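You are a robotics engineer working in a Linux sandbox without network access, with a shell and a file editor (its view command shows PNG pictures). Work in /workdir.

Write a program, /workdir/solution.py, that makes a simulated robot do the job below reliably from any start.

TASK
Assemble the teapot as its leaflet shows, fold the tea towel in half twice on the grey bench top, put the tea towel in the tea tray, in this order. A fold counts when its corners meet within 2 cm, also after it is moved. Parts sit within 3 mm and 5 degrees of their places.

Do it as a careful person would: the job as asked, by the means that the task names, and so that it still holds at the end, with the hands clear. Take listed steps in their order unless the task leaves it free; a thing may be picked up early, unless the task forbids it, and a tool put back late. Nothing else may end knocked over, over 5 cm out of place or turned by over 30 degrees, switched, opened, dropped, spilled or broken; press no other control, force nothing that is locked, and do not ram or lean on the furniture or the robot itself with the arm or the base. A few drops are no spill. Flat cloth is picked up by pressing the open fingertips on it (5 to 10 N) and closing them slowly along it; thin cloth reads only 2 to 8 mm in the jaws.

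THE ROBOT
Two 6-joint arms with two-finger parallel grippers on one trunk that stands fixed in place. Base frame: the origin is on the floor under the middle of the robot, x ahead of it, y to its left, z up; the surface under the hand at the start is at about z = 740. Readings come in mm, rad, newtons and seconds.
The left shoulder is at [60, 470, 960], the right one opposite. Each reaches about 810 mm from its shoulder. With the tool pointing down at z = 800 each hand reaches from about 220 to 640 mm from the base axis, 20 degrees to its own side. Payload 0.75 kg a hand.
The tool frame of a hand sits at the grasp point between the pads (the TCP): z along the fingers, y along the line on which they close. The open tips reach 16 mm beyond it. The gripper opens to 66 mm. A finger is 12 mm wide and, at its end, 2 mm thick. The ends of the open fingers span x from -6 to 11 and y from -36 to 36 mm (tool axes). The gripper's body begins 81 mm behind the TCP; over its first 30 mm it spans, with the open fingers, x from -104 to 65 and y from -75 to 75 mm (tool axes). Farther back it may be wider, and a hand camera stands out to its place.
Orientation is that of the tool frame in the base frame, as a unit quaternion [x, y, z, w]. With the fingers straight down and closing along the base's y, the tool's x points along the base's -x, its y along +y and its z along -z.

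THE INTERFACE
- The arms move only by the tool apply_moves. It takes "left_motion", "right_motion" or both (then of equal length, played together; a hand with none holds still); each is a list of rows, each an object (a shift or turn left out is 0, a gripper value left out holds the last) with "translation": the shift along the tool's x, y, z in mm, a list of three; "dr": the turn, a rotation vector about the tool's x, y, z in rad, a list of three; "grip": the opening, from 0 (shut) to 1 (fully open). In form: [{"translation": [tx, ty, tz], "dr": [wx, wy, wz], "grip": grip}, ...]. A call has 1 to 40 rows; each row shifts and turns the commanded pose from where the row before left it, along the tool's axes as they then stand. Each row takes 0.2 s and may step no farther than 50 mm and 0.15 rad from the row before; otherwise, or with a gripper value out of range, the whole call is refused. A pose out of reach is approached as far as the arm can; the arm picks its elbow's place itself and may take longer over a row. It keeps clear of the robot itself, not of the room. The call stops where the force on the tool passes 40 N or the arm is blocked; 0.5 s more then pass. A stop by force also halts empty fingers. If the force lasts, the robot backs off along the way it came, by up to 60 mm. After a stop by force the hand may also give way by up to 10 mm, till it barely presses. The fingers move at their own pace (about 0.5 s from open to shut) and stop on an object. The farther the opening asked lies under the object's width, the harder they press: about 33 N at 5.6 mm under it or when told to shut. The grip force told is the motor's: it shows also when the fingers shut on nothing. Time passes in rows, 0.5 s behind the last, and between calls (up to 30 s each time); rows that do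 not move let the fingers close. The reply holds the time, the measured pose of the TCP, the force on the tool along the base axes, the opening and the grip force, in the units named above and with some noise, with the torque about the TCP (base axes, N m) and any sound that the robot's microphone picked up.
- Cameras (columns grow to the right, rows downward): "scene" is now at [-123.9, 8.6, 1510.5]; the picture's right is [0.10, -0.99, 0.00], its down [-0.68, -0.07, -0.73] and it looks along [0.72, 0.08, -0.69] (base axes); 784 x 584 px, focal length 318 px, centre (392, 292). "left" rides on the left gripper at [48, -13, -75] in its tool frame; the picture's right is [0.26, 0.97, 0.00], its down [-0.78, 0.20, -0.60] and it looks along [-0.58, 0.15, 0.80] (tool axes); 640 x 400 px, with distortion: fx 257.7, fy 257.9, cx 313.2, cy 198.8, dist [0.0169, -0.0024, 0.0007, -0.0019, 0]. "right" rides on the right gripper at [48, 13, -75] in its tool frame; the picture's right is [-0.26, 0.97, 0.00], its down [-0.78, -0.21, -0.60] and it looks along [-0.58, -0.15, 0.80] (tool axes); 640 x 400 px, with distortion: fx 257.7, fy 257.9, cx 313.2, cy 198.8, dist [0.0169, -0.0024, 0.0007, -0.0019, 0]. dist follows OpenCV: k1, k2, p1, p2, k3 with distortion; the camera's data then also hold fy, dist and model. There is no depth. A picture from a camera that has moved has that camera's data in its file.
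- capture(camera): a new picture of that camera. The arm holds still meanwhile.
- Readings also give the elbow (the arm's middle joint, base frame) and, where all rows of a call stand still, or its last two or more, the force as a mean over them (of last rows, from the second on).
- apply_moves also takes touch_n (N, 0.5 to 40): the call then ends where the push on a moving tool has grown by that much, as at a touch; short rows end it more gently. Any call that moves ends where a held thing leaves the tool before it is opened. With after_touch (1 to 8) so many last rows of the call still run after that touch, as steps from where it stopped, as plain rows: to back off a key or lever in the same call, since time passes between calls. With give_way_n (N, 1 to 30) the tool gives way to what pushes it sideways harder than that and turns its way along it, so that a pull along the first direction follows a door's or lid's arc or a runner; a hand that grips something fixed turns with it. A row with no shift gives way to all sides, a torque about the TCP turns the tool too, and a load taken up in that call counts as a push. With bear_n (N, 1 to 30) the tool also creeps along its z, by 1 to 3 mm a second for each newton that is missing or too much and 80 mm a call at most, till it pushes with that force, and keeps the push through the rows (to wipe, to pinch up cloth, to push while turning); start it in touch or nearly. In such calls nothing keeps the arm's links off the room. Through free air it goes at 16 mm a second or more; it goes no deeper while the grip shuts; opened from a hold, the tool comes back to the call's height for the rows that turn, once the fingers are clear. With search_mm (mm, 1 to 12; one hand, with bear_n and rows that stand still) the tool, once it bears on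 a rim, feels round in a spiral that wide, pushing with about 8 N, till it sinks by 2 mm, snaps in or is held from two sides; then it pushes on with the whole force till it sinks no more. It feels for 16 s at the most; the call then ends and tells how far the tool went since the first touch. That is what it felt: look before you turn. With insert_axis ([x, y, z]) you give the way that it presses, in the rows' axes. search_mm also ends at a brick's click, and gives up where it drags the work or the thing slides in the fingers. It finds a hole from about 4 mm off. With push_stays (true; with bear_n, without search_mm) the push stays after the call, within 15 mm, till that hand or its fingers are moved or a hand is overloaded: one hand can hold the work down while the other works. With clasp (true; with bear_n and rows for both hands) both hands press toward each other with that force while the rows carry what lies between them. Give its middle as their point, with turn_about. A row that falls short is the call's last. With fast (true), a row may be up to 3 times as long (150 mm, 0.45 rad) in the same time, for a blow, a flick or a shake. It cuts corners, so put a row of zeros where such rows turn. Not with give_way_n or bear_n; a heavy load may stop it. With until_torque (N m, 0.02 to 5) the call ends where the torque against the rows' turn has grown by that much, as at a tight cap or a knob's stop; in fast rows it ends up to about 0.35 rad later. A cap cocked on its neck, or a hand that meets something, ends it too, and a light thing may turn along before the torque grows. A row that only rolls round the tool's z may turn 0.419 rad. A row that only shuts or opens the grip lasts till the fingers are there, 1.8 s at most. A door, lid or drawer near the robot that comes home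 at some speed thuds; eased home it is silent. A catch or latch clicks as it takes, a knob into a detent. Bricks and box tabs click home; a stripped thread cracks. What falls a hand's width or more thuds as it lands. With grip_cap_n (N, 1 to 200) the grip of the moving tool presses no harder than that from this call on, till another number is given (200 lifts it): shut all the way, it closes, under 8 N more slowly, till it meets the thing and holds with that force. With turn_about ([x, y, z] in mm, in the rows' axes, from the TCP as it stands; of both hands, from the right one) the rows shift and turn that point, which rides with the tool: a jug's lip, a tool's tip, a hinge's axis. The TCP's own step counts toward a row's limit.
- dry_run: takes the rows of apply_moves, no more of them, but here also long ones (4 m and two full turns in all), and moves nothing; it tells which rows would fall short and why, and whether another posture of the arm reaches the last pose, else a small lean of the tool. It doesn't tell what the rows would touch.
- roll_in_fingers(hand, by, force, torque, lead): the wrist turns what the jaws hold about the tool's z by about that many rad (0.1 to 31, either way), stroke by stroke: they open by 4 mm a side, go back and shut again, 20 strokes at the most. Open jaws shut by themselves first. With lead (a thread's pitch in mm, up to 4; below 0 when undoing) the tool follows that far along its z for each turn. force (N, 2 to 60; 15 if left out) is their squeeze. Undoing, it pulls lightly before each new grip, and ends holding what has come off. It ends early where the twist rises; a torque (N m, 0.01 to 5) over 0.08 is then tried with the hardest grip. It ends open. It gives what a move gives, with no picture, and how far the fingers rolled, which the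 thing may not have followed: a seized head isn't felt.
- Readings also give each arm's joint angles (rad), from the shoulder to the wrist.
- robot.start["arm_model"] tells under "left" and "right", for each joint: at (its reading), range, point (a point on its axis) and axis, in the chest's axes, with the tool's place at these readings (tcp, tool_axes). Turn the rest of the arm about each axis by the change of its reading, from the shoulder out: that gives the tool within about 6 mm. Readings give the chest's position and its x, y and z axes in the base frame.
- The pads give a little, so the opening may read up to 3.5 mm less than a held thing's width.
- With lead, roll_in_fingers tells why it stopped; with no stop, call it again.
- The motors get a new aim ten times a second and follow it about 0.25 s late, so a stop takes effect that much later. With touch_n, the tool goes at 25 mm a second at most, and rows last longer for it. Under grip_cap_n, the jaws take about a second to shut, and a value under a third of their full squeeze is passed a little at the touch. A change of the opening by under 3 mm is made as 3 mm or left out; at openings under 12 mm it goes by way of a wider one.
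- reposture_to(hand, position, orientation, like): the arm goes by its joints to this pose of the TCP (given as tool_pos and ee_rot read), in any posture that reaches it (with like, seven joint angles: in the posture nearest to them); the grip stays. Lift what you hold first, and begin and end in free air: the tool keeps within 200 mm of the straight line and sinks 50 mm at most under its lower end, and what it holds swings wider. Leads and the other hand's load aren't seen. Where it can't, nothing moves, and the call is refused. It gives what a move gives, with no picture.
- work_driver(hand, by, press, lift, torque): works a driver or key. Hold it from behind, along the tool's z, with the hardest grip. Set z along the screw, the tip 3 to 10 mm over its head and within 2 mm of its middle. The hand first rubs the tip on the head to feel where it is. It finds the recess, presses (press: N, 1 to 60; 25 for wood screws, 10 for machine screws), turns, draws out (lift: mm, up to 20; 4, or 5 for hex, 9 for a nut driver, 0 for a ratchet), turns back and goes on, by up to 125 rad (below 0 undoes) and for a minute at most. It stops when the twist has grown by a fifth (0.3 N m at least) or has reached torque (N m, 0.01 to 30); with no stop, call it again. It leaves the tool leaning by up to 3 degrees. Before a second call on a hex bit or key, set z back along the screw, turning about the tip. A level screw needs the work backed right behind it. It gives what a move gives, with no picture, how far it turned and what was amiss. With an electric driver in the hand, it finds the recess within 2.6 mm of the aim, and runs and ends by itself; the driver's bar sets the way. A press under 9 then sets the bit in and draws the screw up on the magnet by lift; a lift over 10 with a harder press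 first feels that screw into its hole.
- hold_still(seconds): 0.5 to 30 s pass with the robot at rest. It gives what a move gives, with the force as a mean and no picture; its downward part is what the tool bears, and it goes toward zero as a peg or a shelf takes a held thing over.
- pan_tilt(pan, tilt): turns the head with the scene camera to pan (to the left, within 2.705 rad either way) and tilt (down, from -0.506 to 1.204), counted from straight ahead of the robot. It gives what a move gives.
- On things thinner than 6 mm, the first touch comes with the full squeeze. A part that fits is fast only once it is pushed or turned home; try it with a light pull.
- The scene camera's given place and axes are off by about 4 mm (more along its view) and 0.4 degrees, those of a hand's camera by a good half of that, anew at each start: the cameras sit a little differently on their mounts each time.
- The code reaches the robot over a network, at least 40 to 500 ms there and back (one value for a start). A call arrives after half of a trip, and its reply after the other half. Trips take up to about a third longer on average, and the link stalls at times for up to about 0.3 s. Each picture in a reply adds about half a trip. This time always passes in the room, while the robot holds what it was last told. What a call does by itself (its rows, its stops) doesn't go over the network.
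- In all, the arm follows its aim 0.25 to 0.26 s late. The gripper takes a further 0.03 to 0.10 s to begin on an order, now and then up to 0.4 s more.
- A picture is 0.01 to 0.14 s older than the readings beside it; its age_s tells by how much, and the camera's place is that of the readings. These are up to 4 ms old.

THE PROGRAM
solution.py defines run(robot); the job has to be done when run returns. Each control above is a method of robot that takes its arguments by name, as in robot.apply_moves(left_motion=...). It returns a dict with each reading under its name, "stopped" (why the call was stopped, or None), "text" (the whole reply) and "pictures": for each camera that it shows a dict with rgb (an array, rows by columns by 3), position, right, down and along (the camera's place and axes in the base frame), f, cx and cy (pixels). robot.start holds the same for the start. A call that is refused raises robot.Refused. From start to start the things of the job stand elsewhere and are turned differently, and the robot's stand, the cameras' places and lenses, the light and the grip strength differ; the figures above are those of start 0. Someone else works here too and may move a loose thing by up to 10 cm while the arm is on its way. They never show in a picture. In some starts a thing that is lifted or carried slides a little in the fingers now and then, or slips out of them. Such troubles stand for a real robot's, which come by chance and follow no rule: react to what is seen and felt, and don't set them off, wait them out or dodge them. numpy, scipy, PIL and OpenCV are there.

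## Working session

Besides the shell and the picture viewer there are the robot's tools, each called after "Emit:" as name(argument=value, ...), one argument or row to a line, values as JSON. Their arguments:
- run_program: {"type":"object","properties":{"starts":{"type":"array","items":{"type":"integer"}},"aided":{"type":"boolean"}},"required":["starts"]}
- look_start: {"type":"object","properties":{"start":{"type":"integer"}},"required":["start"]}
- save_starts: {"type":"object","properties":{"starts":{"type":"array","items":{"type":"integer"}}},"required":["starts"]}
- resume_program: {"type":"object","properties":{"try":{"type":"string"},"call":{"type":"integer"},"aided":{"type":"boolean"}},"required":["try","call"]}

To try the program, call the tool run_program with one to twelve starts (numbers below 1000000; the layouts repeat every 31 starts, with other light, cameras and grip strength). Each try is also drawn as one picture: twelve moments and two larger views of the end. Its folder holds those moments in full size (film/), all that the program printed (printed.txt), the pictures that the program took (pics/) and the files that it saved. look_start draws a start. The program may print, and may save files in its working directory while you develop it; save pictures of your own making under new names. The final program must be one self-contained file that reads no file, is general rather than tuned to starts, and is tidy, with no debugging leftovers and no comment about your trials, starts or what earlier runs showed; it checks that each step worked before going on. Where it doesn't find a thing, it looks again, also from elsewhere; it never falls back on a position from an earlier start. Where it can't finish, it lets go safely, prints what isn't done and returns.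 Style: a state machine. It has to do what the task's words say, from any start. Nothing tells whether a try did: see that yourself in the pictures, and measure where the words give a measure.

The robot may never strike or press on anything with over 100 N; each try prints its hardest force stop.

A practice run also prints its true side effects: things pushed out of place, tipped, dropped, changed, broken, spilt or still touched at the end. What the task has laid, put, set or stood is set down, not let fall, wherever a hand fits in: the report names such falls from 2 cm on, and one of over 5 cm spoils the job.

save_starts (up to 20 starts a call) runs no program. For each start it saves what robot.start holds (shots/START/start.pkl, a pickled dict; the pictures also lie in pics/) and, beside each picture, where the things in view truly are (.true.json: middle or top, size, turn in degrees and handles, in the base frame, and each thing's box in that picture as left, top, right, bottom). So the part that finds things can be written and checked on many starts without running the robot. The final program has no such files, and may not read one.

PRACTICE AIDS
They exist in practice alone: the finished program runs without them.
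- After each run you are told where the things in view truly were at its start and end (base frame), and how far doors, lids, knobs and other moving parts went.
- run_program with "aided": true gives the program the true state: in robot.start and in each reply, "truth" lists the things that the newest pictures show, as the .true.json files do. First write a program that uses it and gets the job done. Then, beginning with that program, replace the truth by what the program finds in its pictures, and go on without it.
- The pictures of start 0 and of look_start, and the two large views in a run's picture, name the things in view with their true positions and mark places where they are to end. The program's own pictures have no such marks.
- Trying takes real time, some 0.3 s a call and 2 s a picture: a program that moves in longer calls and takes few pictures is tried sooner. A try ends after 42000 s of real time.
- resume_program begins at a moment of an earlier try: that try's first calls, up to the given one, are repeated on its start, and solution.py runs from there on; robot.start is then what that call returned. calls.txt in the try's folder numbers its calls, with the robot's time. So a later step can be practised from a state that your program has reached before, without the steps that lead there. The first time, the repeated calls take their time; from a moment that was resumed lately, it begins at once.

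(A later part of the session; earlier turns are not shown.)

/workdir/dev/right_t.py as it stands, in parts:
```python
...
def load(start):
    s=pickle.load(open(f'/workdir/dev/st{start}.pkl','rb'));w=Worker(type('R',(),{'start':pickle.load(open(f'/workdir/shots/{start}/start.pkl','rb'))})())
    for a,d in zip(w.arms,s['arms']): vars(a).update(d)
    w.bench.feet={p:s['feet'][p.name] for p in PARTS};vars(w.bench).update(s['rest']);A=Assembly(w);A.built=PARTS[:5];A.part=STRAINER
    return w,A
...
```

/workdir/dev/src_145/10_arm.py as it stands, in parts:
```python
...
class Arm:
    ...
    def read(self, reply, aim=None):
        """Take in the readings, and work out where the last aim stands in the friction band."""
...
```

View /workdir/runs/145_start1120/film.png

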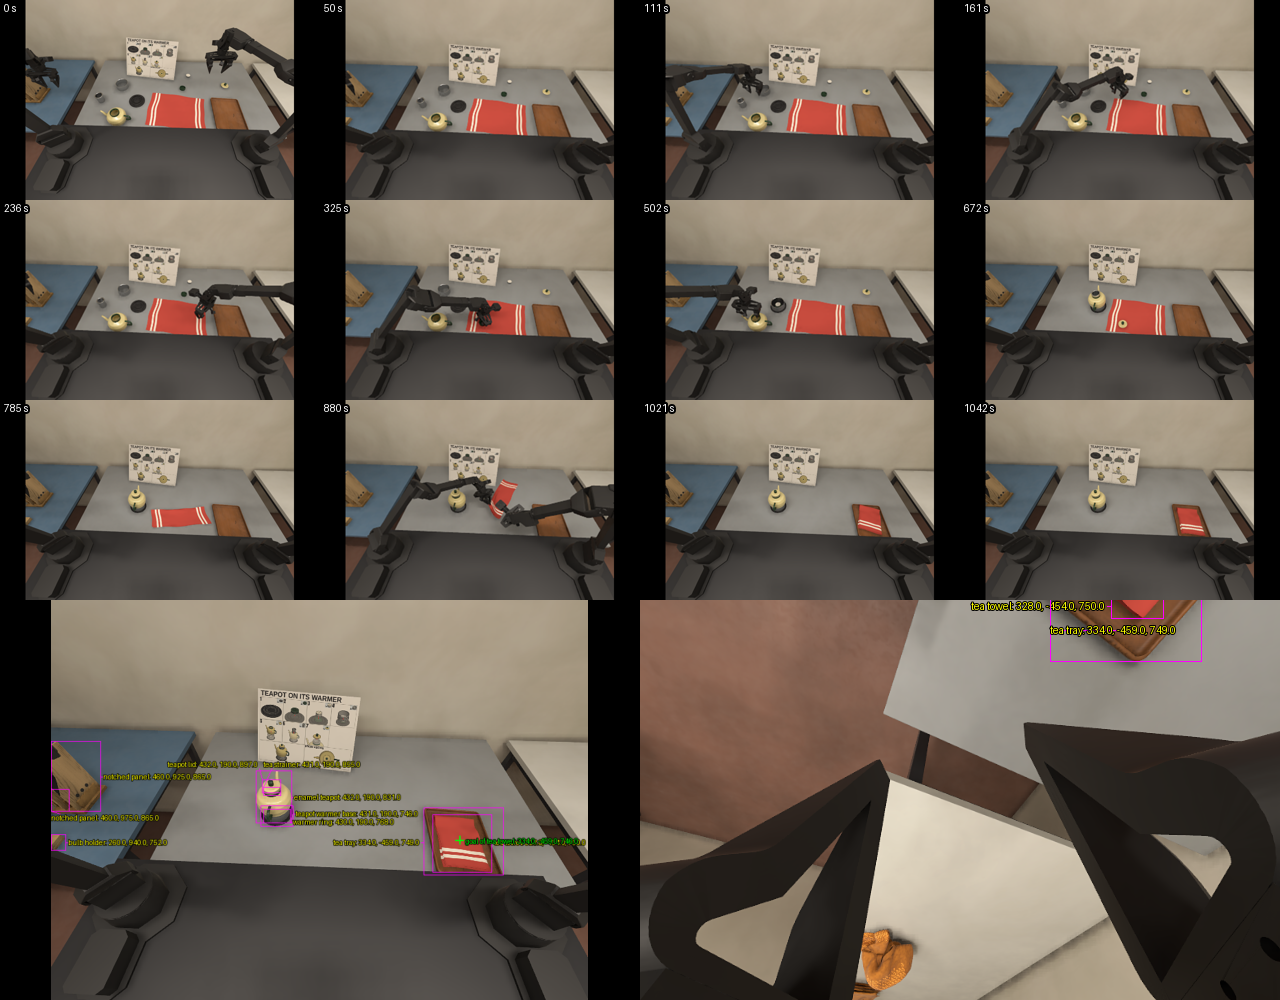

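Emit:
run_program(
  starts=[1121,1122,1123,1124,1125,1126,1127,1128,1129,1130,1131,1132],
)

```text
start 1121: the program ran to its end; ended at 1078 s after 462 calls; force stops 0; side effects: none; picture: runs/146_start1121/film.png
truly, at the start (base frame, mm): teapot warmer base middle [507.0, 274.0, 746.0], turned -96.0 degrees; candle dish middle [695.0, -496.0, 746.0], turned 96.0 degrees; tealight middle [613.0, -166.0, 748.0], turned 168.0 degrees; warmer ring middle [595.0, 458.0, 762.0], turned -136.0 degrees; enamel teapot middle [345.0, 362.0, 786.0], turned -90.0 degrees; tea strainer middle [468.0, 505.0, 773.0], turned -9.0 degrees; teapot lid middle [573.0, -337.0, 756.0], turned -87.0 degrees; tea towel middle [407.0, -5.0, 741.0], its own corners [[271.0, -213.0, 753.0], [550.0, -204.0, 741.0], [538.0, 197.0, 741.0], [257.0, 185.0, 743.0]], 100% lying open; grey bench top top [600.0, 0.0, 740.0], turned -90.0 degrees; tray top [373.0, -316.0, 746.0], turned -91.0 degrees; teapot leaflet middle [761.0, 112.0, 873.0], turned -87.0 degrees
truly, at the end (base frame, mm): teapot warmer base middle [508.0, 274.0, 746.0], turned -96.0 degrees; warmer ring middle [507.0, 275.0, 768.0], turned -159.0 degrees; enamel teapot middle [508.0, 275.0, 831.0], turned 180.0 degrees; tea strainer middle [507.0, 275.0, 855.0], turned -37.0 degrees; teapot lid middle [506.0, 275.0, 897.0], turned -14.0 degrees; tea towel middle [376.0, -315.0, 750.0], its own corners [[298.0, -224.0, 749.0], [303.0, -226.0, 747.0], [297.0, -235.0, 752.0], [293.0, -233.0, 750.0]], 28% lying open; grey bench top top [600.0, 0.0, 740.0], turned -90.0 degrees; tray top [373.0, -316.0, 746.0], turned -91.0 degrees
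All done.

start 1122: the program ran to its end; ended at 1032 s after 471 calls; force stops 0; side effects: none; picture: runs/146_start1122/film.png
truly, at the start (base frame, mm): teapot warmer base middle [426.0, 329.0, 746.0], turned -95.0 degrees; candle dish middle [567.0, 147.0, 746.0], turned -4.0 degrees; tealight middle [711.0, -345.0, 748.0], turned -1.0 degrees; warmer ring middle [479.0, 557.0, 762.0], turned 120.0 degrees; enamel teapot middle [267.0, 407.0, 786.0], turned -97.0 degrees; tea strainer middle [553.0, 311.0, 773.0], turned 21.0 degrees; teapot lid middle [692.0, -156.0, 756.0], turned 58.0 degrees; tea towel middle [364.0, 69.0, 741.0], its own corners [[209.0, -131.0, 741.0], [490.0, -142.0, 741.0], [512.0, 260.0, 741.0], [231.0, 271.0, 744.0]], 100% lying open; grey bench top top [550.0, 50.0, 740.0], turned -90.0 degrees; tray top [354.0, -297.0, 746.0], turned -93.0 degrees; tea tray middle [354.0, -297.0, 749.0], turned -93.0 degrees; teapot leaflet middle [756.0, 219.0, 873.0], turned -95.0 degrees
truly, at the end (base frame, mm): teapot warmer base middle [426.0, 329.0, 746.0], turned -95.0 degrees; warmer ring middle [425.0, 330.0, 768.0], turned 82.0 degrees; enamel teapot middle [425.0, 330.0, 831.0], turned 179.0 degrees; tea strainer middle [426.0, 329.0, 855.0], turned 13.0 degrees; teapot lid middle [426.0, 329.0, 897.0], turned 117.0 degrees; tea towel middle [349.0, -308.0, 750.0], its own corners [[250.0, -240.0, 748.0], [256.0, -239.0, 747.0], [262.0, -241.0, 752.0], [254.0, -238.0, 749.0]], 27% lying open; grey bench top top [550.0, 50.0, 740.0], turned -90.0 degrees; tray top [354.0, -297.0, 746.0], turned -93.0 degrees
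All done.

start 1123: the program ran to its end; ended at 1099 s after 496 calls; force stops 0; side effects: none; picture: runs/146_start1123/film.png
truly, at the start (base frame, mm): teapot warmer base middle [484.0, 335.0, 746.0], turned -95.0 degrees; candle dish middle [445.0, -450.0, 746.0], turned -110.0 degrees; tealight middle [609.0, -202.0, 748.0], turned -35.0 degrees; warmer ring middle [635.0, 481.0, 762.0], turned 51.0 degrees; enamel teapot middle [305.0, 406.0, 786.0], turned -93.0 degrees; tea strainer middle [662.0, 213.0, 773.0], turned -148.0 degrees; teapot lid middle [753.0, -336.0, 756.0], turned -45.0 degrees; tea towel middle [455.0, 48.0, 741.0], its own corners [[335.0, -174.0, 741.0], [614.0, -139.0, 741.0], [569.0, 261.0, 741.0], [291.0, 226.0, 744.0]], 100% lying open; grey bench top top [600.0, 50.0, 740.0], turned -90.0 degrees; tray top [382.0, -279.0, 746.0], turned -81.0 degrees; tea tray middle [382.0, -279.0, 749.0], turned -81.0 degrees
truly, at the end (base frame, mm): teapot warmer base middle [484.0, 335.0, 746.0], turned -95.0 degrees; warmer ring middle [483.0, 334.0, 768.0], turned 32.0 degrees; enamel teapot middle [483.0, 335.0, 831.0], turned -180.0 degrees; tea strainer middle [483.0, 335.0, 855.0], turned -142.0 degrees; teapot lid middle [483.0, 335.0, 897.0], turned 33.0 degrees; tea towel middle [380.0, -276.0, 750.0], its own corners [[273.0, -223.0, 749.0], [279.0, -223.0, 747.0], [279.0, -225.0, 752.0], [275.0, -223.0, 750.0]], 27% lying open; grey bench top top [600.0, 50.0, 740.0], turned -90.0 degrees; tray top [382.0, -279.0, 746.0], turned -81.0 degrees
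go_to_part: the teapot is not where it was
All done.

start 1124: the program ran to its end; ended at 993 s after 449 calls; force stops 0; side effects: none; picture: runs/146_start1124/film.png
truly, at the start (base frame, mm): teapot warmer base middle [431.0, 325.0, 746.0], turned -92.0 degrees; candle dish middle [668.0, -172.0, 746.0], turned 175.0 degrees; tealight middle [679.0, -254.0, 748.0], turned 100.0 degrees; warmer ring middle [532.0, 453.0, 762.0], turned 90.0 degrees; enamel teapot middle [277.0, 340.0, 786.0], turned -82.0 degrees; tea strainer middle [586.0, 260.0, 773.0], turned 126.0 degrees; teapot lid middle [600.0, -397.0, 756.0], turned -158.0 degrees; tea towel middle [342.0, -10.0, 741.0], its own corners [[184.0, -207.0, 741.0], [465.0, -223.0, 741.0], [493.0, 179.0, 741.0], [212.0, 194.0, 744.0]], 100% lying open; grey bench top top [550.0, 0.0, 740.0], turned -90.0 degrees; tray top [371.0, -353.0, 746.0], turned -88.0 degrees; tea tray middle [371.0, -353.0, 749.0], turned -88.0 degrees
truly, at the end (base frame, mm): teapot warmer base middle [431.0, 325.0, 746.0], turned -92.0 degrees; warmer ring middle [430.0, 324.0, 768.0], turned 72.0 degrees; enamel teapot middle [431.0, 325.0, 831.0], turned 180.0 degrees; tea strainer middle [431.0, 325.0, 855.0], turned 142.0 degrees; teapot lid middle [432.0, 325.0, 897.0], turned -59.0 degrees; tea towel middle [377.0, -345.0, 750.0], its own corners [[285.0, -269.0, 748.0], [292.0, -269.0, 747.0], [292.0, -268.0, 752.0], [293.0, -264.0, 750.0]], 27% lying open; grey bench top top [550.0, 0.0, 740.0], turned -90.0 degrees; tray top [371.0, -353.0, 746.0], turned -88.0 degrees
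All done.

start 1125: the program ran to its end; ended at 980 s after 453 calls; force stops 0; side effects: none; picture: runs/146_start1125/film.png
truly, at the start (base frame, mm): teapot warmer base middle [526.0, 275.0, 746.0], turned -172.0 degrees; candle dish middle [643.0, -465.0, 746.0], turned -85.0 degrees; tealight middle [607.0, -210.0, 748.0], turned 31.0 degrees; warmer ring middle [685.0, 412.0, 762.0], turned 33.0 degrees; enamel teapot middle [358.0, 295.0, 786.0], turned -101.0 degrees; tea strainer middle [504.0, 442.0, 773.0], turned -16.0 degrees; teapot lid middle [631.0, -320.0, 756.0], turned 115.0 degrees; tea towel middle [413.0, -59.0, 741.0], its own corners [[260.0, -260.0, 741.0], [541.0, -269.0, 741.0], [559.0, 133.0, 741.0], [278.0, 142.0, 744.0]], 100% lying open; grey bench top top [600.0, -50.0, 740.0], turned -90.0 degrees; tray top [384.0, -427.0, 746.0], turned -96.0 degrees; tea tray middle [384.0, -427.0, 749.0], turned -96.0 degrees
truly, at the end (base frame, mm): teapot warmer base middle [527.0, 275.0, 746.0], turned -172.0 degrees; warmer ring middle [527.0, 275.0, 768.0], turned -40.0 degrees; enamel teapot middle [527.0, 274.0, 831.0], turned -180.0 degrees; tea strainer middle [526.0, 275.0, 855.0], turned -36.0 degrees; teapot lid middle [526.0, 276.0, 897.0], turned -168.0 degrees; tea towel middle [378.0, -428.0, 750.0], its own corners [[286.0, -350.0, 749.0], [292.0, -350.0, 747.0], [303.0, -349.0, 752.0], [291.0, -347.0, 749.0]], 27% lying open; grey bench top top [600.0, -50.0, 740.0], turned -90.0 degrees; tray top [384.0, -427.0, 746.0], turned -96.0 degrees; tea tray middle [384.0, -427.0, 749.0], turned -96.0 degrees
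All done.

start 1126: the program ran to its end; ended at 1045 s after 476 calls; force stops 0; side effects: none; picture: runs/146_start1126/film.png
truly, at the start (base frame, mm): teapot warmer base middle [452.0, 294.0, 746.0], turned -59.0 degrees; candle dish middle [612.0, -87.0, 746.0], turned -159.0 degrees; tealight middle [538.0, -407.0, 748.0], turned 102.0 degrees; warmer ring middle [435.0, 462.0, 762.0], turned 16.0 degrees; enamel teapot middle [288.0, 416.0, 786.0], turned -89.0 degrees; tea strainer middle [619.0, 282.0, 773.0], turned -158.0 degrees; teapot lid middle [548.0, -303.0, 756.0], turned 25.0 degrees; tea towel middle [367.0, 10.0, 741.0], its own corners [[225.0, -199.0, 741.0], [506.0, -192.0, 741.0], [503.0, 210.0, 741.0], [221.0, 203.0, 744.0]], 100% lying open; grey bench top top [550.0, 0.0, 740.0], turned -90.0 degrees; tray top [322.0, -326.0, 746.0], turned -90.0 degrees; tea tray middle [322.0, -326.0, 749.0], turned -90.0 degrees
truly, at the end (base frame, mm): teapot warmer base middle [452.0, 294.0, 746.0], turned -59.0 degrees; warmer ring middle [451.0, 294.0, 768.0], turned -13.0 degrees; enamel teapot middle [452.0, 294.0, 831.0], turned 179.0 degrees; tea strainer middle [453.0, 293.0, 855.0], turned -166.0 degrees; teapot lid middle [454.0, 293.0, 897.0], turned 113.0 degrees; tea towel middle [324.0, -326.0, 751.0], its own corners [[238.0, -246.0, 748.0], [243.0, -245.0, 747.0], [239.0, -248.0, 752.0], [237.0, -246.0, 750.0]], 27% lying open; grey bench top top [550.0, 0.0, 740.0], turned -90.0 degrees; tray top [322.0, -326.0, 746.0], turned -90.0 degrees
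All done.

start 1127: the program ran to its end; ended at 1006 s after 450 calls; force stops 0; side effects: none; picture: runs/146_start1127/film.png
truly, at the start (base frame, mm): teapot warmer base middle [525.0, 490.0, 746.0], turned -65.0 degrees; candle dish middle [544.0, -56.0, 746.0], turned -173.0 degrees; tealight middle [623.0, 127.0, 748.0], turned 75.0 degrees; warmer ring middle [615.0, 712.0, 762.0], turned 11.0 degrees; enamel teapot middle [253.0, 528.0, 786.0], turned 76.0 degrees; tea strainer middle [481.0, 635.0, 773.0], turned 27.0 degrees; teapot lid middle [471.0, -335.0, 756.0], turned -98.0 degrees; tea towel middle [385.0, 201.0, 741.0], its own corners [[236.0, -4.0, 742.0], [518.0, -6.0, 741.0], [527.0, 397.0, 741.0], [245.0, 399.0, 744.0]], 100% lying open; grey bench top top [550.0, 200.0, 740.0], turned -90.0 degrees; tray top [335.0, -148.0, 746.0], turned -92.0 degrees
truly, at the end (base frame, mm): teapot warmer base middle [525.0, 489.0, 746.0], turned -65.0 degrees; warmer ring middle [526.0, 489.0, 768.0], turned -33.0 degrees; enamel teapot middle [526.0, 488.0, 831.0], turned 2.0 degrees; tea strainer middle [526.0, 488.0, 855.0], turned 7.0 degrees; teapot lid middle [526.0, 488.0, 897.0], turned -11.0 degrees; tea towel middle [343.0, -147.0, 750.0], its own corners [[261.0, -63.0, 749.0], [266.0, -64.0, 747.0], [263.0, -66.0, 752.0], [263.0, -62.0, 750.0]], 27% lying open; grey bench top top [550.0, 200.0, 740.0], turned -90.0 degrees; tray top [335.0, -148.0, 746.0], turned -92.0 degrees
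All done.

start 1128: the program ran to its end; ended at 1176 s after 473 calls; force stops 0; side effects: none; picture: runs/146_start1128/film.png
truly, at the start (base frame, mm): teapot warmer base middle [492.0, 349.0, 746.0], turned -116.0 degrees; candle dish middle [615.0, 22.0, 746.0], turned -83.0 degrees; tealight middle [616.0, -94.0, 748.0], turned 94.0 degrees; warmer ring middle [566.0, 573.0, 762.0], turned -157.0 degrees; enamel teapot middle [322.0, 425.0, 786.0], turned -91.0 degrees; tea strainer middle [452.0, 526.0, 773.0], turned -83.0 degrees; teapot lid middle [664.0, -460.0, 756.0], turned 72.0 degrees; tea towel middle [435.0, 51.0, 741.0], its own corners [[286.0, -154.0, 742.0], [568.0, -156.0, 741.0], [577.0, 247.0, 741.0], [295.0, 249.0, 744.0]], 100% lying open; grey bench top top [600.0, 50.0, 740.0], turned -90.0 degrees; tray top [375.0, -272.0, 746.0], turned -87.0 degrees; tea tray middle [375.0, -272.0, 749.0], turned -87.0 degrees
truly, at the end (base frame, mm): teapot warmer base middle [492.0, 349.0, 746.0], turned -116.0 degrees; warmer ring middle [491.0, 349.0, 768.0], turned 176.0 degrees; enamel teapot middle [492.0, 350.0, 831.0], turned -179.0 degrees; tea strainer middle [492.0, 350.0, 855.0], turned -107.0 degrees; teapot lid middle [493.0, 350.0, 897.0], turned 168.0 degrees; tea towel middle [367.0, -285.0, 750.0], its own corners [[261.0, -224.0, 748.0], [267.0, -222.0, 747.0], [272.0, -230.0, 753.0], [265.0, -228.0, 750.0]], 27% lying open; grey bench top top [600.0, 50.0, 740.0], turned -90.0 degrees; tray top [375.0, -272.0, 746.0], turned -87.0 degrees
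All done.

start 1129: the program ran to its end; ended at 1059 s after 463 calls; force stops 0; side effects: none; picture: runs/146_start1129/film.png
truly, at the start (base frame, mm): teapot warmer base middle [535.0, 355.0, 746.0], turned -75.0 degrees; candle dish middle [581.0, -249.0, 746.0], turned -135.0 degrees; tealight middle [619.0, -162.0, 748.0], turned -42.0 degrees; warmer ring middle [643.0, 562.0, 762.0], turned -27.0 degrees; enamel teapot middle [351.0, 380.0, 786.0], turned -74.0 degrees; tea strainer middle [453.0, 603.0, 773.0], turned 159.0 degrees; teapot lid middle [585.0, -343.0, 756.0], turned 22.0 degrees; tea towel middle [399.0, 53.0, 741.0], its own corners [[265.0, -161.0, 741.0], [545.0, -144.0, 741.0], [527.0, 258.0, 741.0], [246.0, 241.0, 743.0]], 100% lying open; grey bench top top [600.0, 50.0, 740.0], turned -90.0 degrees; tray top [391.0, -301.0, 746.0], turned -93.0 degrees; tea tray middle [391.0, -301.0, 749.0], turned -93.0 degrees
truly, at the end (base frame, mm): teapot warmer base middle [535.0, 355.0, 746.0], turned -75.0 degrees; warmer ring middle [534.0, 354.0, 768.0], turned -64.0 degrees; enamel teapot middle [534.0, 354.0, 831.0], turned 177.0 degrees; tea strainer middle [534.0, 354.0, 855.0], turned 126.0 degrees; teapot lid middle [533.0, 354.0, 897.0], turned 112.0 degrees; tea towel middle [391.0, -308.0, 750.0], its own corners [[304.0, -226.0, 749.0], [309.0, -226.0, 747.0], [306.0, -234.0, 752.0], [301.0, -231.0, 749.0]], 27% lying open; grey bench top top [600.0, 50.0, 740.0], turned -90.0 degrees; tray top [391.0, -301.0, 746.0], turned -93.0 degrees
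All done.

start 1130: the program ran to its end; ended at 1103 s after 450 calls; force stops 0; side effects: none; picture: runs/146_start1130/film.png
truly, at the start (base frame, mm): teapot warmer base middle [594.0, 262.0, 746.0], turned -177.0 degrees; candle dish middle [656.0, -136.0, 746.0], turned 19.0 degrees; tealight middle [759.0, -390.0, 748.0], turned 161.0 degrees; warmer ring middle [571.0, 498.0, 762.0], turned -63.0 degrees; enamel teapot middle [326.0, 302.0, 786.0], turned -80.0 degrees; tea strainer middle [425.0, 519.0, 773.0], turned -10.0 degrees; teapot lid middle [640.0, -254.0, 756.0], turned -170.0 degrees; tea towel middle [435.0, -49.0, 741.0], its own corners [[286.0, -254.0, 742.0], [568.0, -256.0, 741.0], [577.0, 147.0, 741.0], [295.0, 149.0, 744.0]], 100% lying open; grey bench top top [600.0, -50.0, 740.0], turned -90.0 degrees; tray top [421.0, -378.0, 746.0], turned -91.0 degrees; tea tray middle [421.0, -378.0, 749.0], turned -91.0 degrees
truly, at the end (base frame, mm): teapot warmer base middle [594.0, 262.0, 746.0], turned -177.0 degrees; warmer ring middle [593.0, 262.0, 768.0], turned -86.0 degrees; enamel teapot middle [594.0, 262.0, 831.0], turned 180.0 degrees; tea strainer middle [594.0, 262.0, 855.0], turned -39.0 degrees; teapot lid middle [594.0, 262.0, 897.0], turned -96.0 degrees; tea towel middle [427.0, -373.0, 750.0], its own corners [[338.0, -295.0, 749.0], [344.0, -295.0, 747.0], [346.0, -292.0, 751.0], [345.0, -288.0, 749.0]], 28% lying open; grey bench top top [600.0, -50.0, 740.0], turned -90.0 degrees; tray top [421.0, -378.0, 746.0], turned -91.0 degrees
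All done.

start 1131: the program ran to its end; ended at 1162 s after 449 calls; force stops 0; side effects: none; picture: runs/146_start1131/film.png
truly, at the start (base frame, mm): teapot warmer base middle [439.0, 345.0, 746.0], turned -5.0 degrees; candle dish middle [554.0, -118.0, 746.0], turned 101.0 degrees; tealight middle [561.0, -231.0, 748.0], turned 138.0 degrees; warmer ring middle [544.0, 502.0, 762.0], turned -105.0 degrees; enamel teapot middle [257.0, 368.0, 786.0], turned -88.0 degrees; tea strainer middle [397.0, 517.0, 773.0], turned -123.0 degrees; teapot lid middle [634.0, -397.0, 756.0], turned -74.0 degrees; tea towel middle [385.0, 51.0, 741.0], its own corners [[236.0, -154.0, 742.0], [518.0, -156.0, 741.0], [527.0, 247.0, 741.0], [245.0, 249.0, 744.0]], 100% lying open; grey bench top top [550.0, 50.0, 740.0], turned -90.0 degrees; tray top [341.0, -276.0, 746.0], turned -84.0 degrees; tea tray middle [341.0, -276.0, 749.0], turned -84.0 degrees; teapot leaflet middle [747.0, 328.0, 873.0], turned -87.0 degrees
truly, at the end (base frame, mm): teapot warmer base middle [439.0, 345.0, 746.0], turned -5.0 degrees; warmer ring middle [440.0, 345.0, 768.0], turned -126.0 degrees; enamel teapot middle [439.0, 345.0, 831.0], turned 180.0 degrees; tea strainer middle [439.0, 345.0, 855.0], turned -148.0 degrees; teapot lid middle [440.0, 345.0, 897.0], turned 22.0 degrees; tea towel middle [337.0, -272.0, 750.0], its own corners [[234.0, -213.0, 749.0], [240.0, -212.0, 747.0], [240.0, -214.0, 752.0], [236.0, -214.0, 750.0]], 27% lying open; grey bench top top [550.0, 50.0, 740.0], turned -90.0 degrees; tray top [341.0, -276.0, 746.0], turned -84.0 degrees
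All done.

start 1132: the program ran to its end; ended at 1108 s after 456 calls; force stops 0; side effects: none; picture: runs/146_start1132/film.png
truly, at the start (base frame, mm): teapot warmer base middle [522.0, 301.0, 746.0], turned -57.0 degrees; candle dish middle [621.0, -113.0, 746.0], turned -37.0 degrees; tealight middle [668.0, -352.0, 748.0], turned 43.0 degrees; warmer ring middle [605.0, 514.0, 762.0], turned -173.0 degrees; enamel teapot middle [309.0, 396.0, 786.0], turned -87.0 degrees; tea strainer middle [479.0, 461.0, 773.0], turned 159.0 degrees; teapot lid middle [595.0, -461.0, 756.0], turned 149.0 degrees; tea towel middle [391.0, -21.0, 741.0], its own corners [[244.0, -226.0, 741.0], [525.0, -227.0, 741.0], [531.0, 175.0, 741.0], [250.0, 176.0, 743.0]], 100% lying open; grey bench top top [550.0, 0.0, 740.0], turned -90.0 degrees; tray top [334.0, -352.0, 746.0], turned -98.0 degrees; tea tray middle [334.0, -352.0, 749.0], turned -98.0 degrees
truly, at the end (base frame, mm): teapot warmer base middle [522.0, 301.0, 746.0], turned -57.0 degrees; warmer ring middle [522.0, 302.0, 768.0], turned 155.0 degrees; enamel teapot middle [522.0, 302.0, 831.0], turned -180.0 degrees; tea strainer middle [521.0, 303.0, 855.0], turned 140.0 degrees; teapot lid middle [522.0, 303.0, 897.0], turned -111.0 degrees; tea towel middle [336.0, -350.0, 750.0], its own corners [[262.0, -257.0, 749.0], [267.0, -259.0, 747.0], [267.0, -258.0, 751.0], [267.0, -255.0, 749.0]], 27% lying open; grey bench top top [550.0, 0.0, 740.0], turned -90.0 degrees; tray top [334.0, -352.0, 746.0], turned -98.0 degrees
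go_to_part: the warmer ring is not where it was
All done.
```

```bash
cd /workdir && ls runs/146_start1121 && ls runs/146_start1121/film && ls runs/146_start1121/pics | grep png | head -150 | tr '\n' ' '; cat dev/ends.py; cat dev/mont.py; head -5 runs/146_start1121/calls.txt
```

```text
calls.txt
film
film.png
pics
printed.txt
solution.py
00_0s.png
01_46s.png
02_102s.png
03_156s.png
04_219s.png
05_312s.png
06_487s.png
07_672s.png
08_860s.png
09_961s.png
10_1028s.png
11_1078s.png
000_left.png 000_right.png 000_scene.png 005_scene.png 008_left.png 010_left.png 013_left.png 016_left.png 018_left.png 021_left.png 025_right.png 028_right.png 030_right.png 033_right.png 035_right.png 038_right.png 126_scene.png 129_right.png 144_right.png 147_right.png 157_left.png 167_left.png 169_left.png 171_left.png 181_left.png 185_right.png 194_right.png 196_right.png 206_left.png 214_left.png 216_left.png 218_left.png 228_left.png 231_left.png 240_left.png 243_left.png 245_left.png 258_left.png 261_left.png 270_left.png 272_left.png 275_left.png 287_left.png 291_left.png 302_left.png 304_left.png 306_left.png 315_left.png 322_left.png 327_right.png 338_right.png 340_right.png 350_left.png 360_left.png 363_left.png 365_left.png 377_left.png 380_left.png 383_scene.png 385_left.png 387_left.png 388_right.png 391_right.png 402_left.png 403_right.png 411_scene.png 426_scene.png 428_left.png 430_left.png 442_right.png 450_right.png 452_right.png 464_scene.png 477_scene.png 487_scene.png 489_right.png 491_right.png 507_scene.png 509_scene.png import sys,glob,json,cv2,numpy as np
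# ends.py out run... : the last scene pictures of each run, cropped round the towel
rows=[]
for d in sys.argv[2:]:
    fs=sorted(glob.glob(f'runs/{d}/pics/*_scene.png'))[-5:-1];r=[]
    for f in fs:
        im=cv2.imread(f);b,g,rr=im.astype(int).transpose(2,0,1)
        m=((rr>1.9*g)&(rr>110)).astype(np.uint8);m[:150]=0;m[420:]=0
        n,l,st,c=cv2.connectedComponentsWithStats(cv2.morphologyEx(m,cv2.MORPH_CLOSE,np.ones((15,15))));k=1+st[1:,4].argmax();x,y=c[k]
        t=cv2.resize(cv2.getRectSubPix(im,(120,110),(x,y)),(360,330),interpolation=cv2.INTER_LANCZOS4)
        cv2.putText(t,d[-4:]+' '+f[-13:-4],(5,15),0,0.5,(0,255,255),1);r.append(t)
    rows.append(np.hstack(r))
cv2.imwrite(sys.argv[1],np.vstack(rows))
import sys,cv2,numpy as np,os
# usage: mont.py out cols scale rot files...
out,cols,sc,rot=sys.argv[1],int(sys.argv[2]),float(sys.argv[3]),int(sys.argv[4])
ims=[]
for f in sys.argv[5:]:
    im=cv2.imread(f)
    if rot and 'scene' not in f: im=im[::-1,::-1].copy()
    if im.shape[1]==784: im=im[100:500,72:712].copy()
    im=cv2.resize(im,(int(640*sc),int(400*sc)),interpolation=cv2.INTER_CUBIC if sc>1 else cv2.INTER_AREA)
    cv2.putText(im,os.path.basename(f)[:-4],(5,15),0,0.5,(0,255,255),1)
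    ims.append(im)
while len(ims)%cols: ims.append(ims[0]*0)
cv2.imwrite(out,np.vstack([np.hstack(ims[i:i+cols]) for i in range(0,len(ims),cols)]))
1 1.0 s apply_moves
2 6.7 s apply_moves
3 7.9 s pan_tilt
4 8.1 s capture
5 25.2 s apply_moves
```

```bash
cd /workdir && cat > /tmp/m.py <<'E'
import numpy as np, itertools
D={1120:([431,190],[[430,190],[432,190],[431,190],[432,190]],[[233,-377,749],[239,-379,747],[238,-387,752],[235,-384,750]]),
1121:([508,274],[[507,275],[508,275],[507,275],[506,275]],[[298,-224,749],[303,-226,747],[297,-235,752],[293,-233,750]]),
1122:([426,329],[[425,330],[425,330],[426,329],[426,329]],[[250,-240,748],[256,-239,747],[262,-241,752],[254,-238,749]]),
1123:([484,335],[[483,334],[483,335],[483,335],[483,335]],[[273,-223,749],[279,-223,747],[279,-225,752],[275,-223,750]]),
1124:([431,325],[[430,324],[431,325],[431,325],[432,325]],[[285,-269,748],[292,-269,747],[292,-268,752],[293,-264,750]]),
1125:([527,275],[[527,275],[527,274],[526,275],[526,276]],[[286,-350,749],[292,-350,747],[303,-349,752],[291,-347,749]]),
1126:([452,294],[[451,294],[452,294],[453,293],[454,293]],[[238,-246,748],[243,-245,747],[239,-248,752],[237,-246,750]]),
1127:([525,489],[[526,489],[526,488],[526,488],[526,488]],[[261,-63,749],[266,-64,747],[263,-66,752],[263,-62,750]]),
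1128:([492,349],[[491,349],[492,350],[492,350],[493,350]],[[261,-224,748],[267,-222,747],[272,-230,753],[265,-228,750]]),
1129:([535,355],[[534,354],[534,354],[534,354],[533,354]],[[304,-226,749],[309,-226,747],[306,-234,752],[301,-231,749]]),
1130:([594,262],[[593,262],[594,262],[594,262],[594,262]],[[338,-295,749],[344,-295,747],[346,-292,751],[345,-288,749]]),
1131:([439,345],[[440,345],[439,345],[439,345],[440,345]],[[234,-213,749],[240,-212,747],[240,-214,752],[236,-214,750]]),
1132:([522,301],[[522,302],[522,302],[521,303],[522,303]],[[262,-257,749],[267,-259,747],[267,-258,751],[267,-255,749]])}
for k,(b,p,c) in D.items():
    c=np.array(c,float)
    print(k,'worst part off base axis %.1f'%max(np.linalg.norm(np.array(p)-b,axis=1)),'widest corner gap %.1f'%max(np.linalg.norm(x-y) for x,y in itertools.combinations(c,2)))
E
python /tmp/m.py
```

```text
1120 worst part off base axis 1.0 widest corner gap 11.6
1121 worst part off base axis 2.2 widest corner gap 12.6
1122 worst part off base axis 1.4 widest corner gap 12.7
1123 worst part off base axis 1.4 widest corner gap 7.0
1124 worst part off base axis 1.4 widest corner gap 9.6
1125 worst part off base axis 1.4 widest corner gap 17.3
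1126 worst part off base axis 2.2 widest corner gap 7.1
1127 worst part off base axis 1.4 widest corner gap 6.2
1128 worst part off base axis 1.4 widest corner gap 13.5
1129 worst part off base axis 2.2 widest corner gap 9.9
1130 worst part off base axis 1.0 widest corner gap 9.9
1131 worst part off base axis 1.0 widest corner gap 6.8
1132 worst part off base axis 2.2 widest corner gap 5.7
```

```bash
cd /workdir && cat runs/146_start1121/pics/258_left.json | tr -d ' \n'; echo; cat > /tmp/v.py <<'E'
import glob,json,cv2,numpy as np
exec(open('/tmp/m.py').read().split('for k,')[0])
tiles=[]
ref=json.load(open('runs/146_start1121/pics/258_left.json'))['position'][2]
for k in range(1121,1133):
    d=f'runs/146_start{k}/pics/';b=np.array(D[k][0]+[760.])
    c=[]
    for f in sorted(glob.glob(d+'*_left.json')):
        j=json.load(open(f));p=np.array(j['position'])
        if int(f[-13:-10])>200 and np.linalg.norm((p-b)[:2])<160: c.append((abs(p[2]-ref),f,j))
    _,f,j=min(c,key=lambda t:t[0])
    v=b-np.array(j['position']);z=v@j['along'];u=(j['cx']+j['f']*(v@j['right'])/z,j['cy']+j['f']*(v@j['down'])/z)
    a=cv2.resize(cv2.getRectSubPix(cv2.imread(f[:-4]+'png'),(280,280),u),(200,200),interpolation=cv2.INTER_AREA)
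    s=cv2.imread(sorted(glob.glob(d+'*_scene.png'))[-1])[190:400,180:740]
    s=cv2.resize(s,(533,200),interpolation=cv2.INTER_AREA)
    t=np.hstack([a,s]);cv2.putText(t,f'{k} {f[-13:-10]}',(5,15),0,0.5,(0,255,255),1);tiles.append(t)
cv2.imwrite('/tmp/ends146.png',np.vstack([np.hstack(tiles[i:i+2]) for i in range(0,12,2)]))
E
python /tmp/v.py
```

```text
{"position":[441.8,286.9,938.2],"right":[0.1268,0.9919,0.0024],"down":[0.7863,-0.102,0.6095],"along":[0.6047,-0.0754,-0.7929],"f":257.7,"cx":313.2,"cy":198.8,"fy":257.9,"dist":[0.0169,-0.0024,0.0007,-0.0019,0],"model":"radial","age_s":0.039}
```

View /tmp/ends146.png

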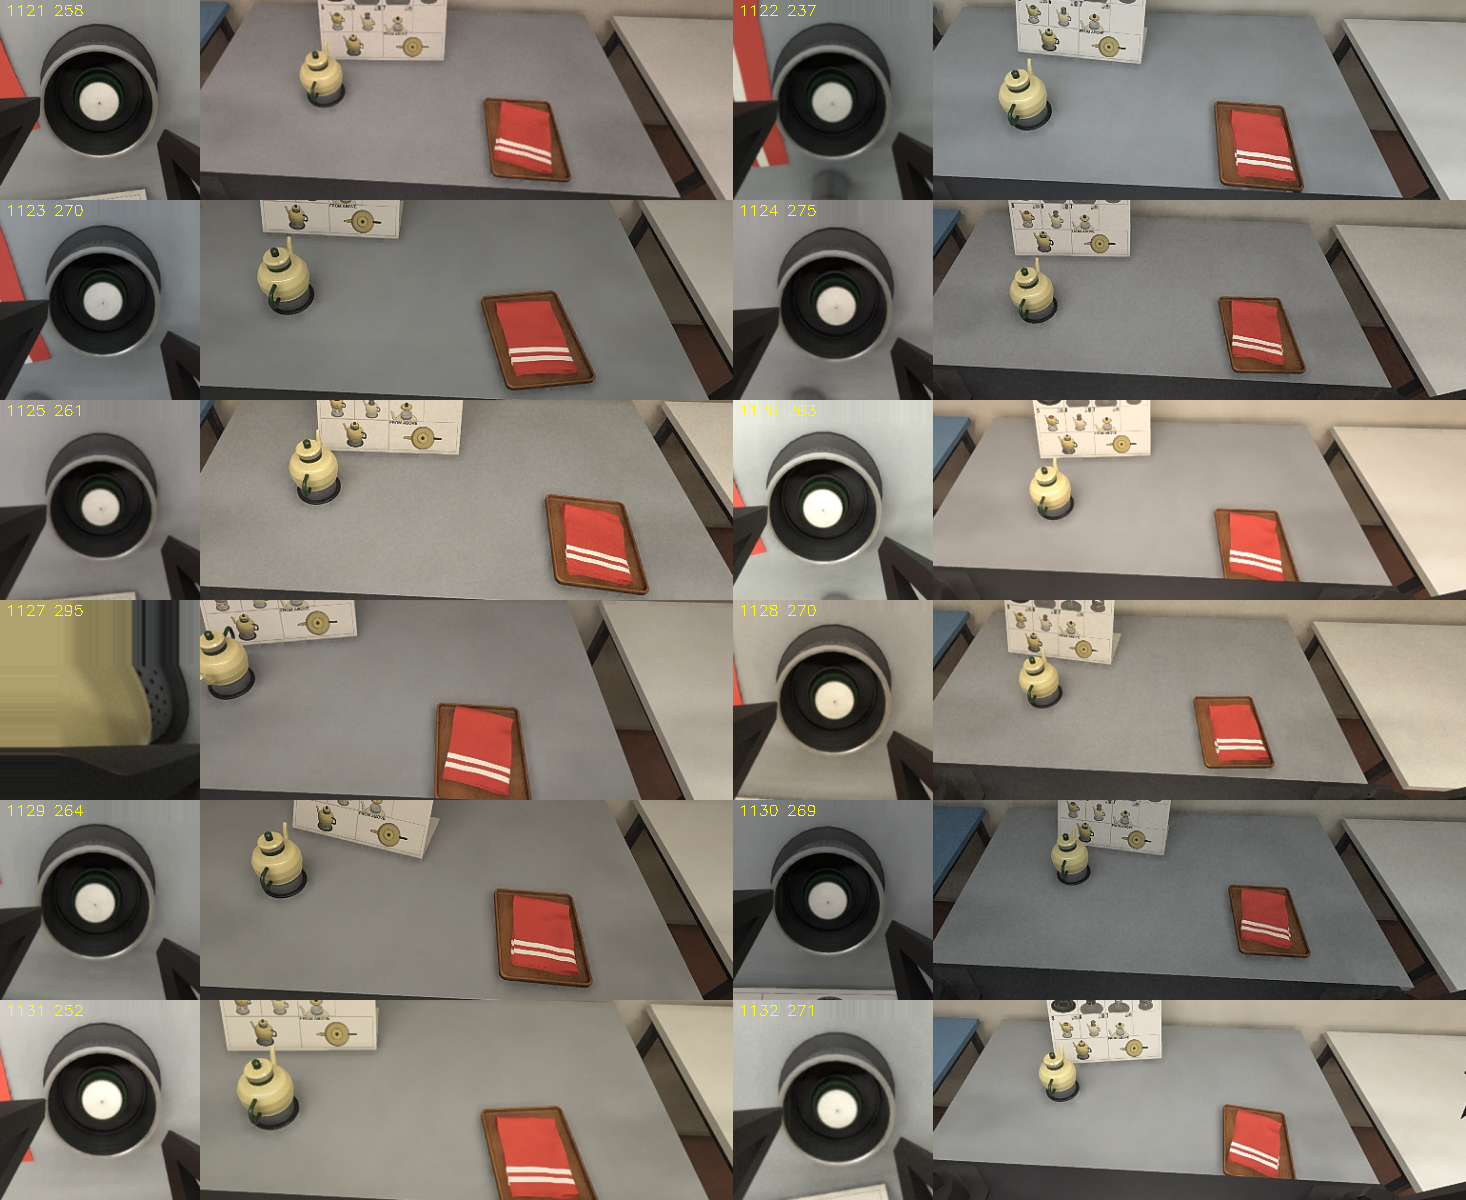

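```bash
cd /workdir && for r in 146_start1127 145_start1120 146_start1123 146_start1132; do echo $r; ls runs/$r/pics | grep png | sed 's/.png//' | tr '\n' ' '; echo; done
```

```text
146_start1127
000_left 000_right 000_scene 005_scene 008_left 010_left 013_left 015_left 018_left 020_left 024_right 027_right 029_right 032_right 034_right 037_right 137_scene 140_right 152_right 154_right 165_left 175_left 178_left 180_left 189_left 193_left 205_left 207_left 209_left 211_left 221_left 224_left 237_left 239_left 241_left 253_left 256_left 260_left 274_left 277_left 279_left 291_left 295_left 303_left 305_left 307_left 316_left 323_left 328_right 341_right 344_right 353_left 363_left 365_left 367_left 376_left 379_scene 381_left 383_left 384_right 386_right 398_left 399_right 407_scene 424_scene 426_left 428_left 441_right 449_right 451_right 463_scene 475_scene 477_right 479_right 495_scene 497_scene 
145_start1120
000_left 000_right 000_scene 005_scene 008_left 010_left 013_left 015_left 018_left 020_left 024_right 027_right 029_right 032_right 034_right 037_right 125_scene 128_right 140_right 143_right 153_left 161_left 163_left 165_left 175_left 179_right 190_right 192_right 203_left 214_left 216_left 219_left 231_left 235_left 244_left 246_left 249_left 260_left 264_left 272_left 274_left 276_left 286_left 289_left 299_left 302_left 304_left 310_left 317_left 322_right 335_right 337_right 347_left 357_left 361_scene 364_left 376_left 378_left 381_left 389_left 392_scene 394_left 396_left 397_right 399_right 409_left 410_right 419_scene 434_scene 436_left 438_left 456_right 463_right 465_right 477_scene 489_scene 491_right 493_right 509_scene 518_scene 520_scene 
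146_start1123
000_left 000_right 000_scene 005_scene 008_left 010_left 013_left 015_left 018_left 020_left 024_right 027_right 029_right 032_right 034_right 037_right 132_scene 135_right 145_right 147_right 158_left 171_left 173_left 175_left 186_left 190_right 201_right 203_right 213_left 223_left 225_left 227_left 239_left 242_left 254_left 256_left 258_left 270_left 273_left 276_scene 279_left 286_left 288_left 290_left 299_left 302_left 316_left 318_left 320_left 328_left 335_left 339_right 351_right 353_right 363_left 371_left 373_left 375_left 384_left 387_scene 389_left 391_left 392_right 394_right 406_left 407_right 415_scene 429_scene 445_scene 447_left 449_left 463_right 471_right 473_right 487_scene 499_scene 511_scene 513_right 515_right 531_scene 542_scene 544_scene 
146_start1132
000_left 000_right 000_scene 005_scene 008_left 010_left 013_left 015_left 018_left 021_left 025_right 028_right 030_right 033_right 035_right 038_right 129_scene 132_right 144_right 147_right 157_left 168_left 170_left 172_left 184_left 189_right 201_right 203_right 213_left 227_left 229_left 231_left 240_left 243_left 246_scene 249_left 257_left 260_left 262_left 271_left 274_left 282_left 284_left 286_left 296_left 299_left 306_left 308_left 310_left 318_left 325_left 330_right 341_right 343_right 353_left 361_left 364_left 366_left 376_left 379_scene 381_left 383_left 384_right 386_right 396_left 397_right 406_scene 419_scene 421_left 423_left 440_right 447_right 449_right 461_scene 473_scene 483_scene 485_right 487_right 501_scene 503_scene 
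```

```bash
cd /workdir/runs && python ../dev/mont.py /tmp/t146.png 3 0.75 0 146_start1127/pics/253_left.png 146_start1127/pics/256_left.png 145_start1120/pics/260_left.png 145_start1120/pics/357_left.png 145_start1120/pics/361_scene.png 145_start1120/pics/364_left.png 146_start1123/pics/132_scene.png 146_start1123/pics/276_scene.png 146_start1123/pics/273_left.png 146_start1132/pics/129_scene.png 146_start1132/pics/246_scene.png 146_start1132/pics/243_left.png; cd ..; cmp solution.py dev/final_145.py && cmp solution.py runs/146_start1132/solution.py && echo same; grep -n "open(\|pickle\|imwrite\|imread\|import " solution.py
```

```text
same
7:from collections import namedtuple
8:from contextlib import suppress
9:from functools import partial
10:from itertools import product, takewhile
12:import cv2
13:import numpy as np
14:from scipy.optimize import least_squares
15:from scipy.spatial import cKDTree
16:from scipy.spatial.transform import Rotation
```

View /tmp/t146.png

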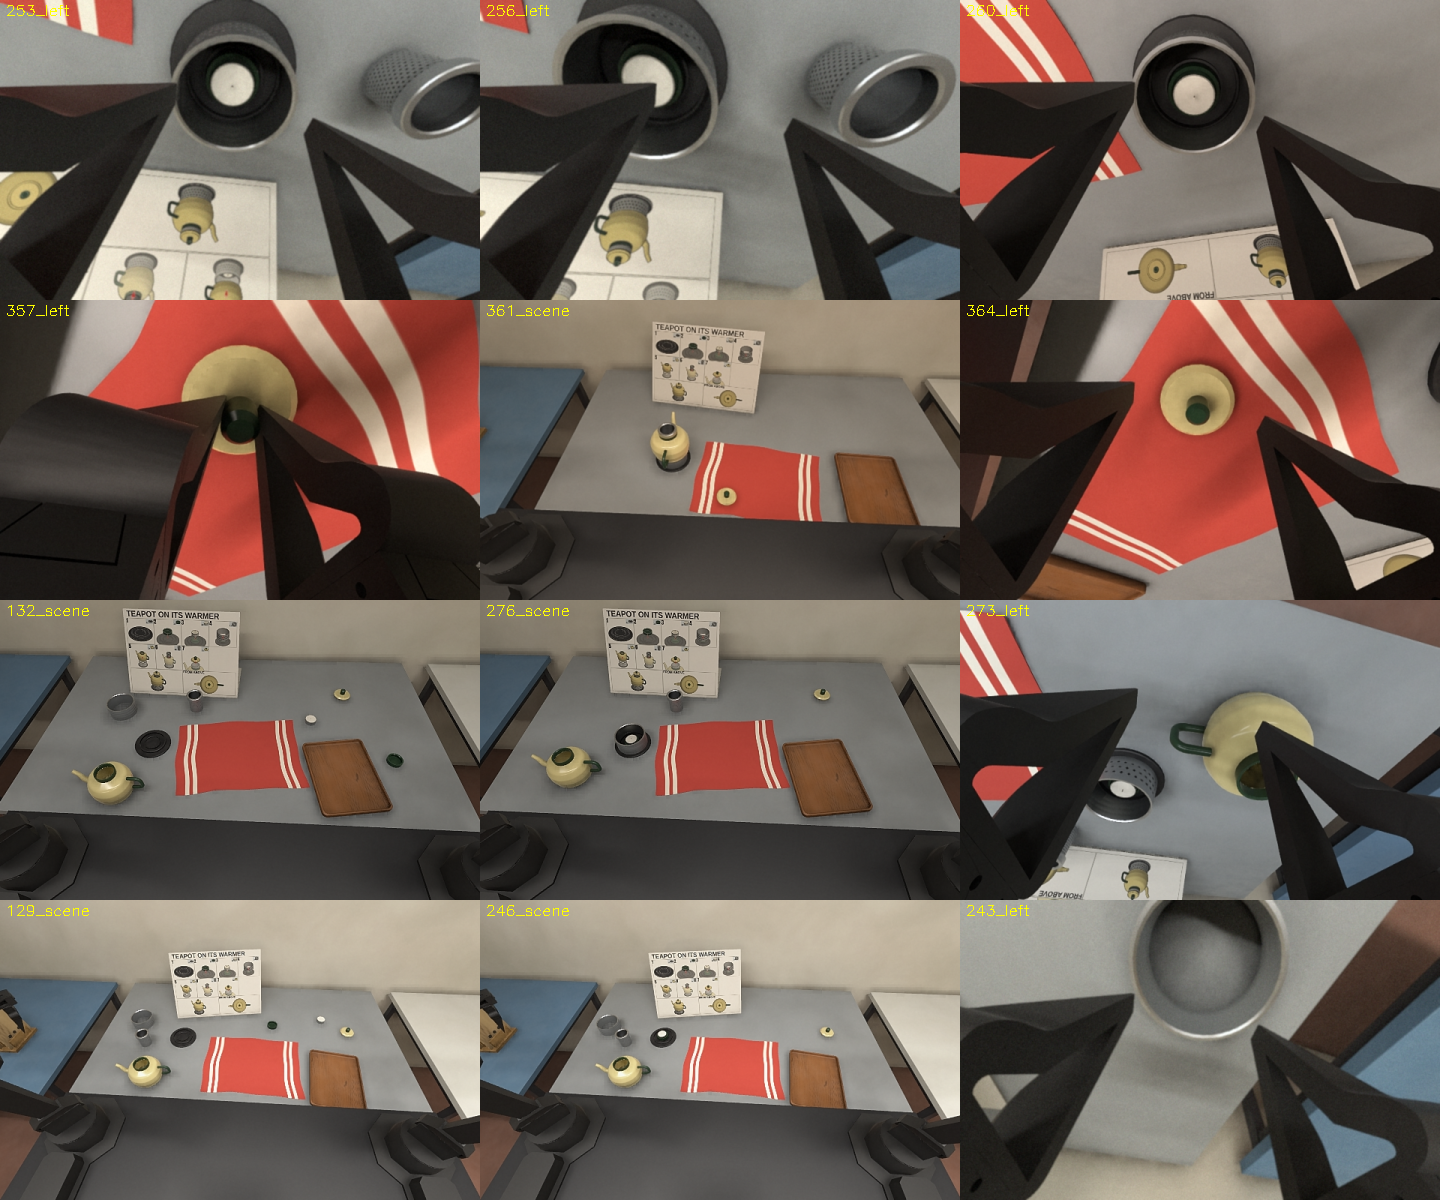

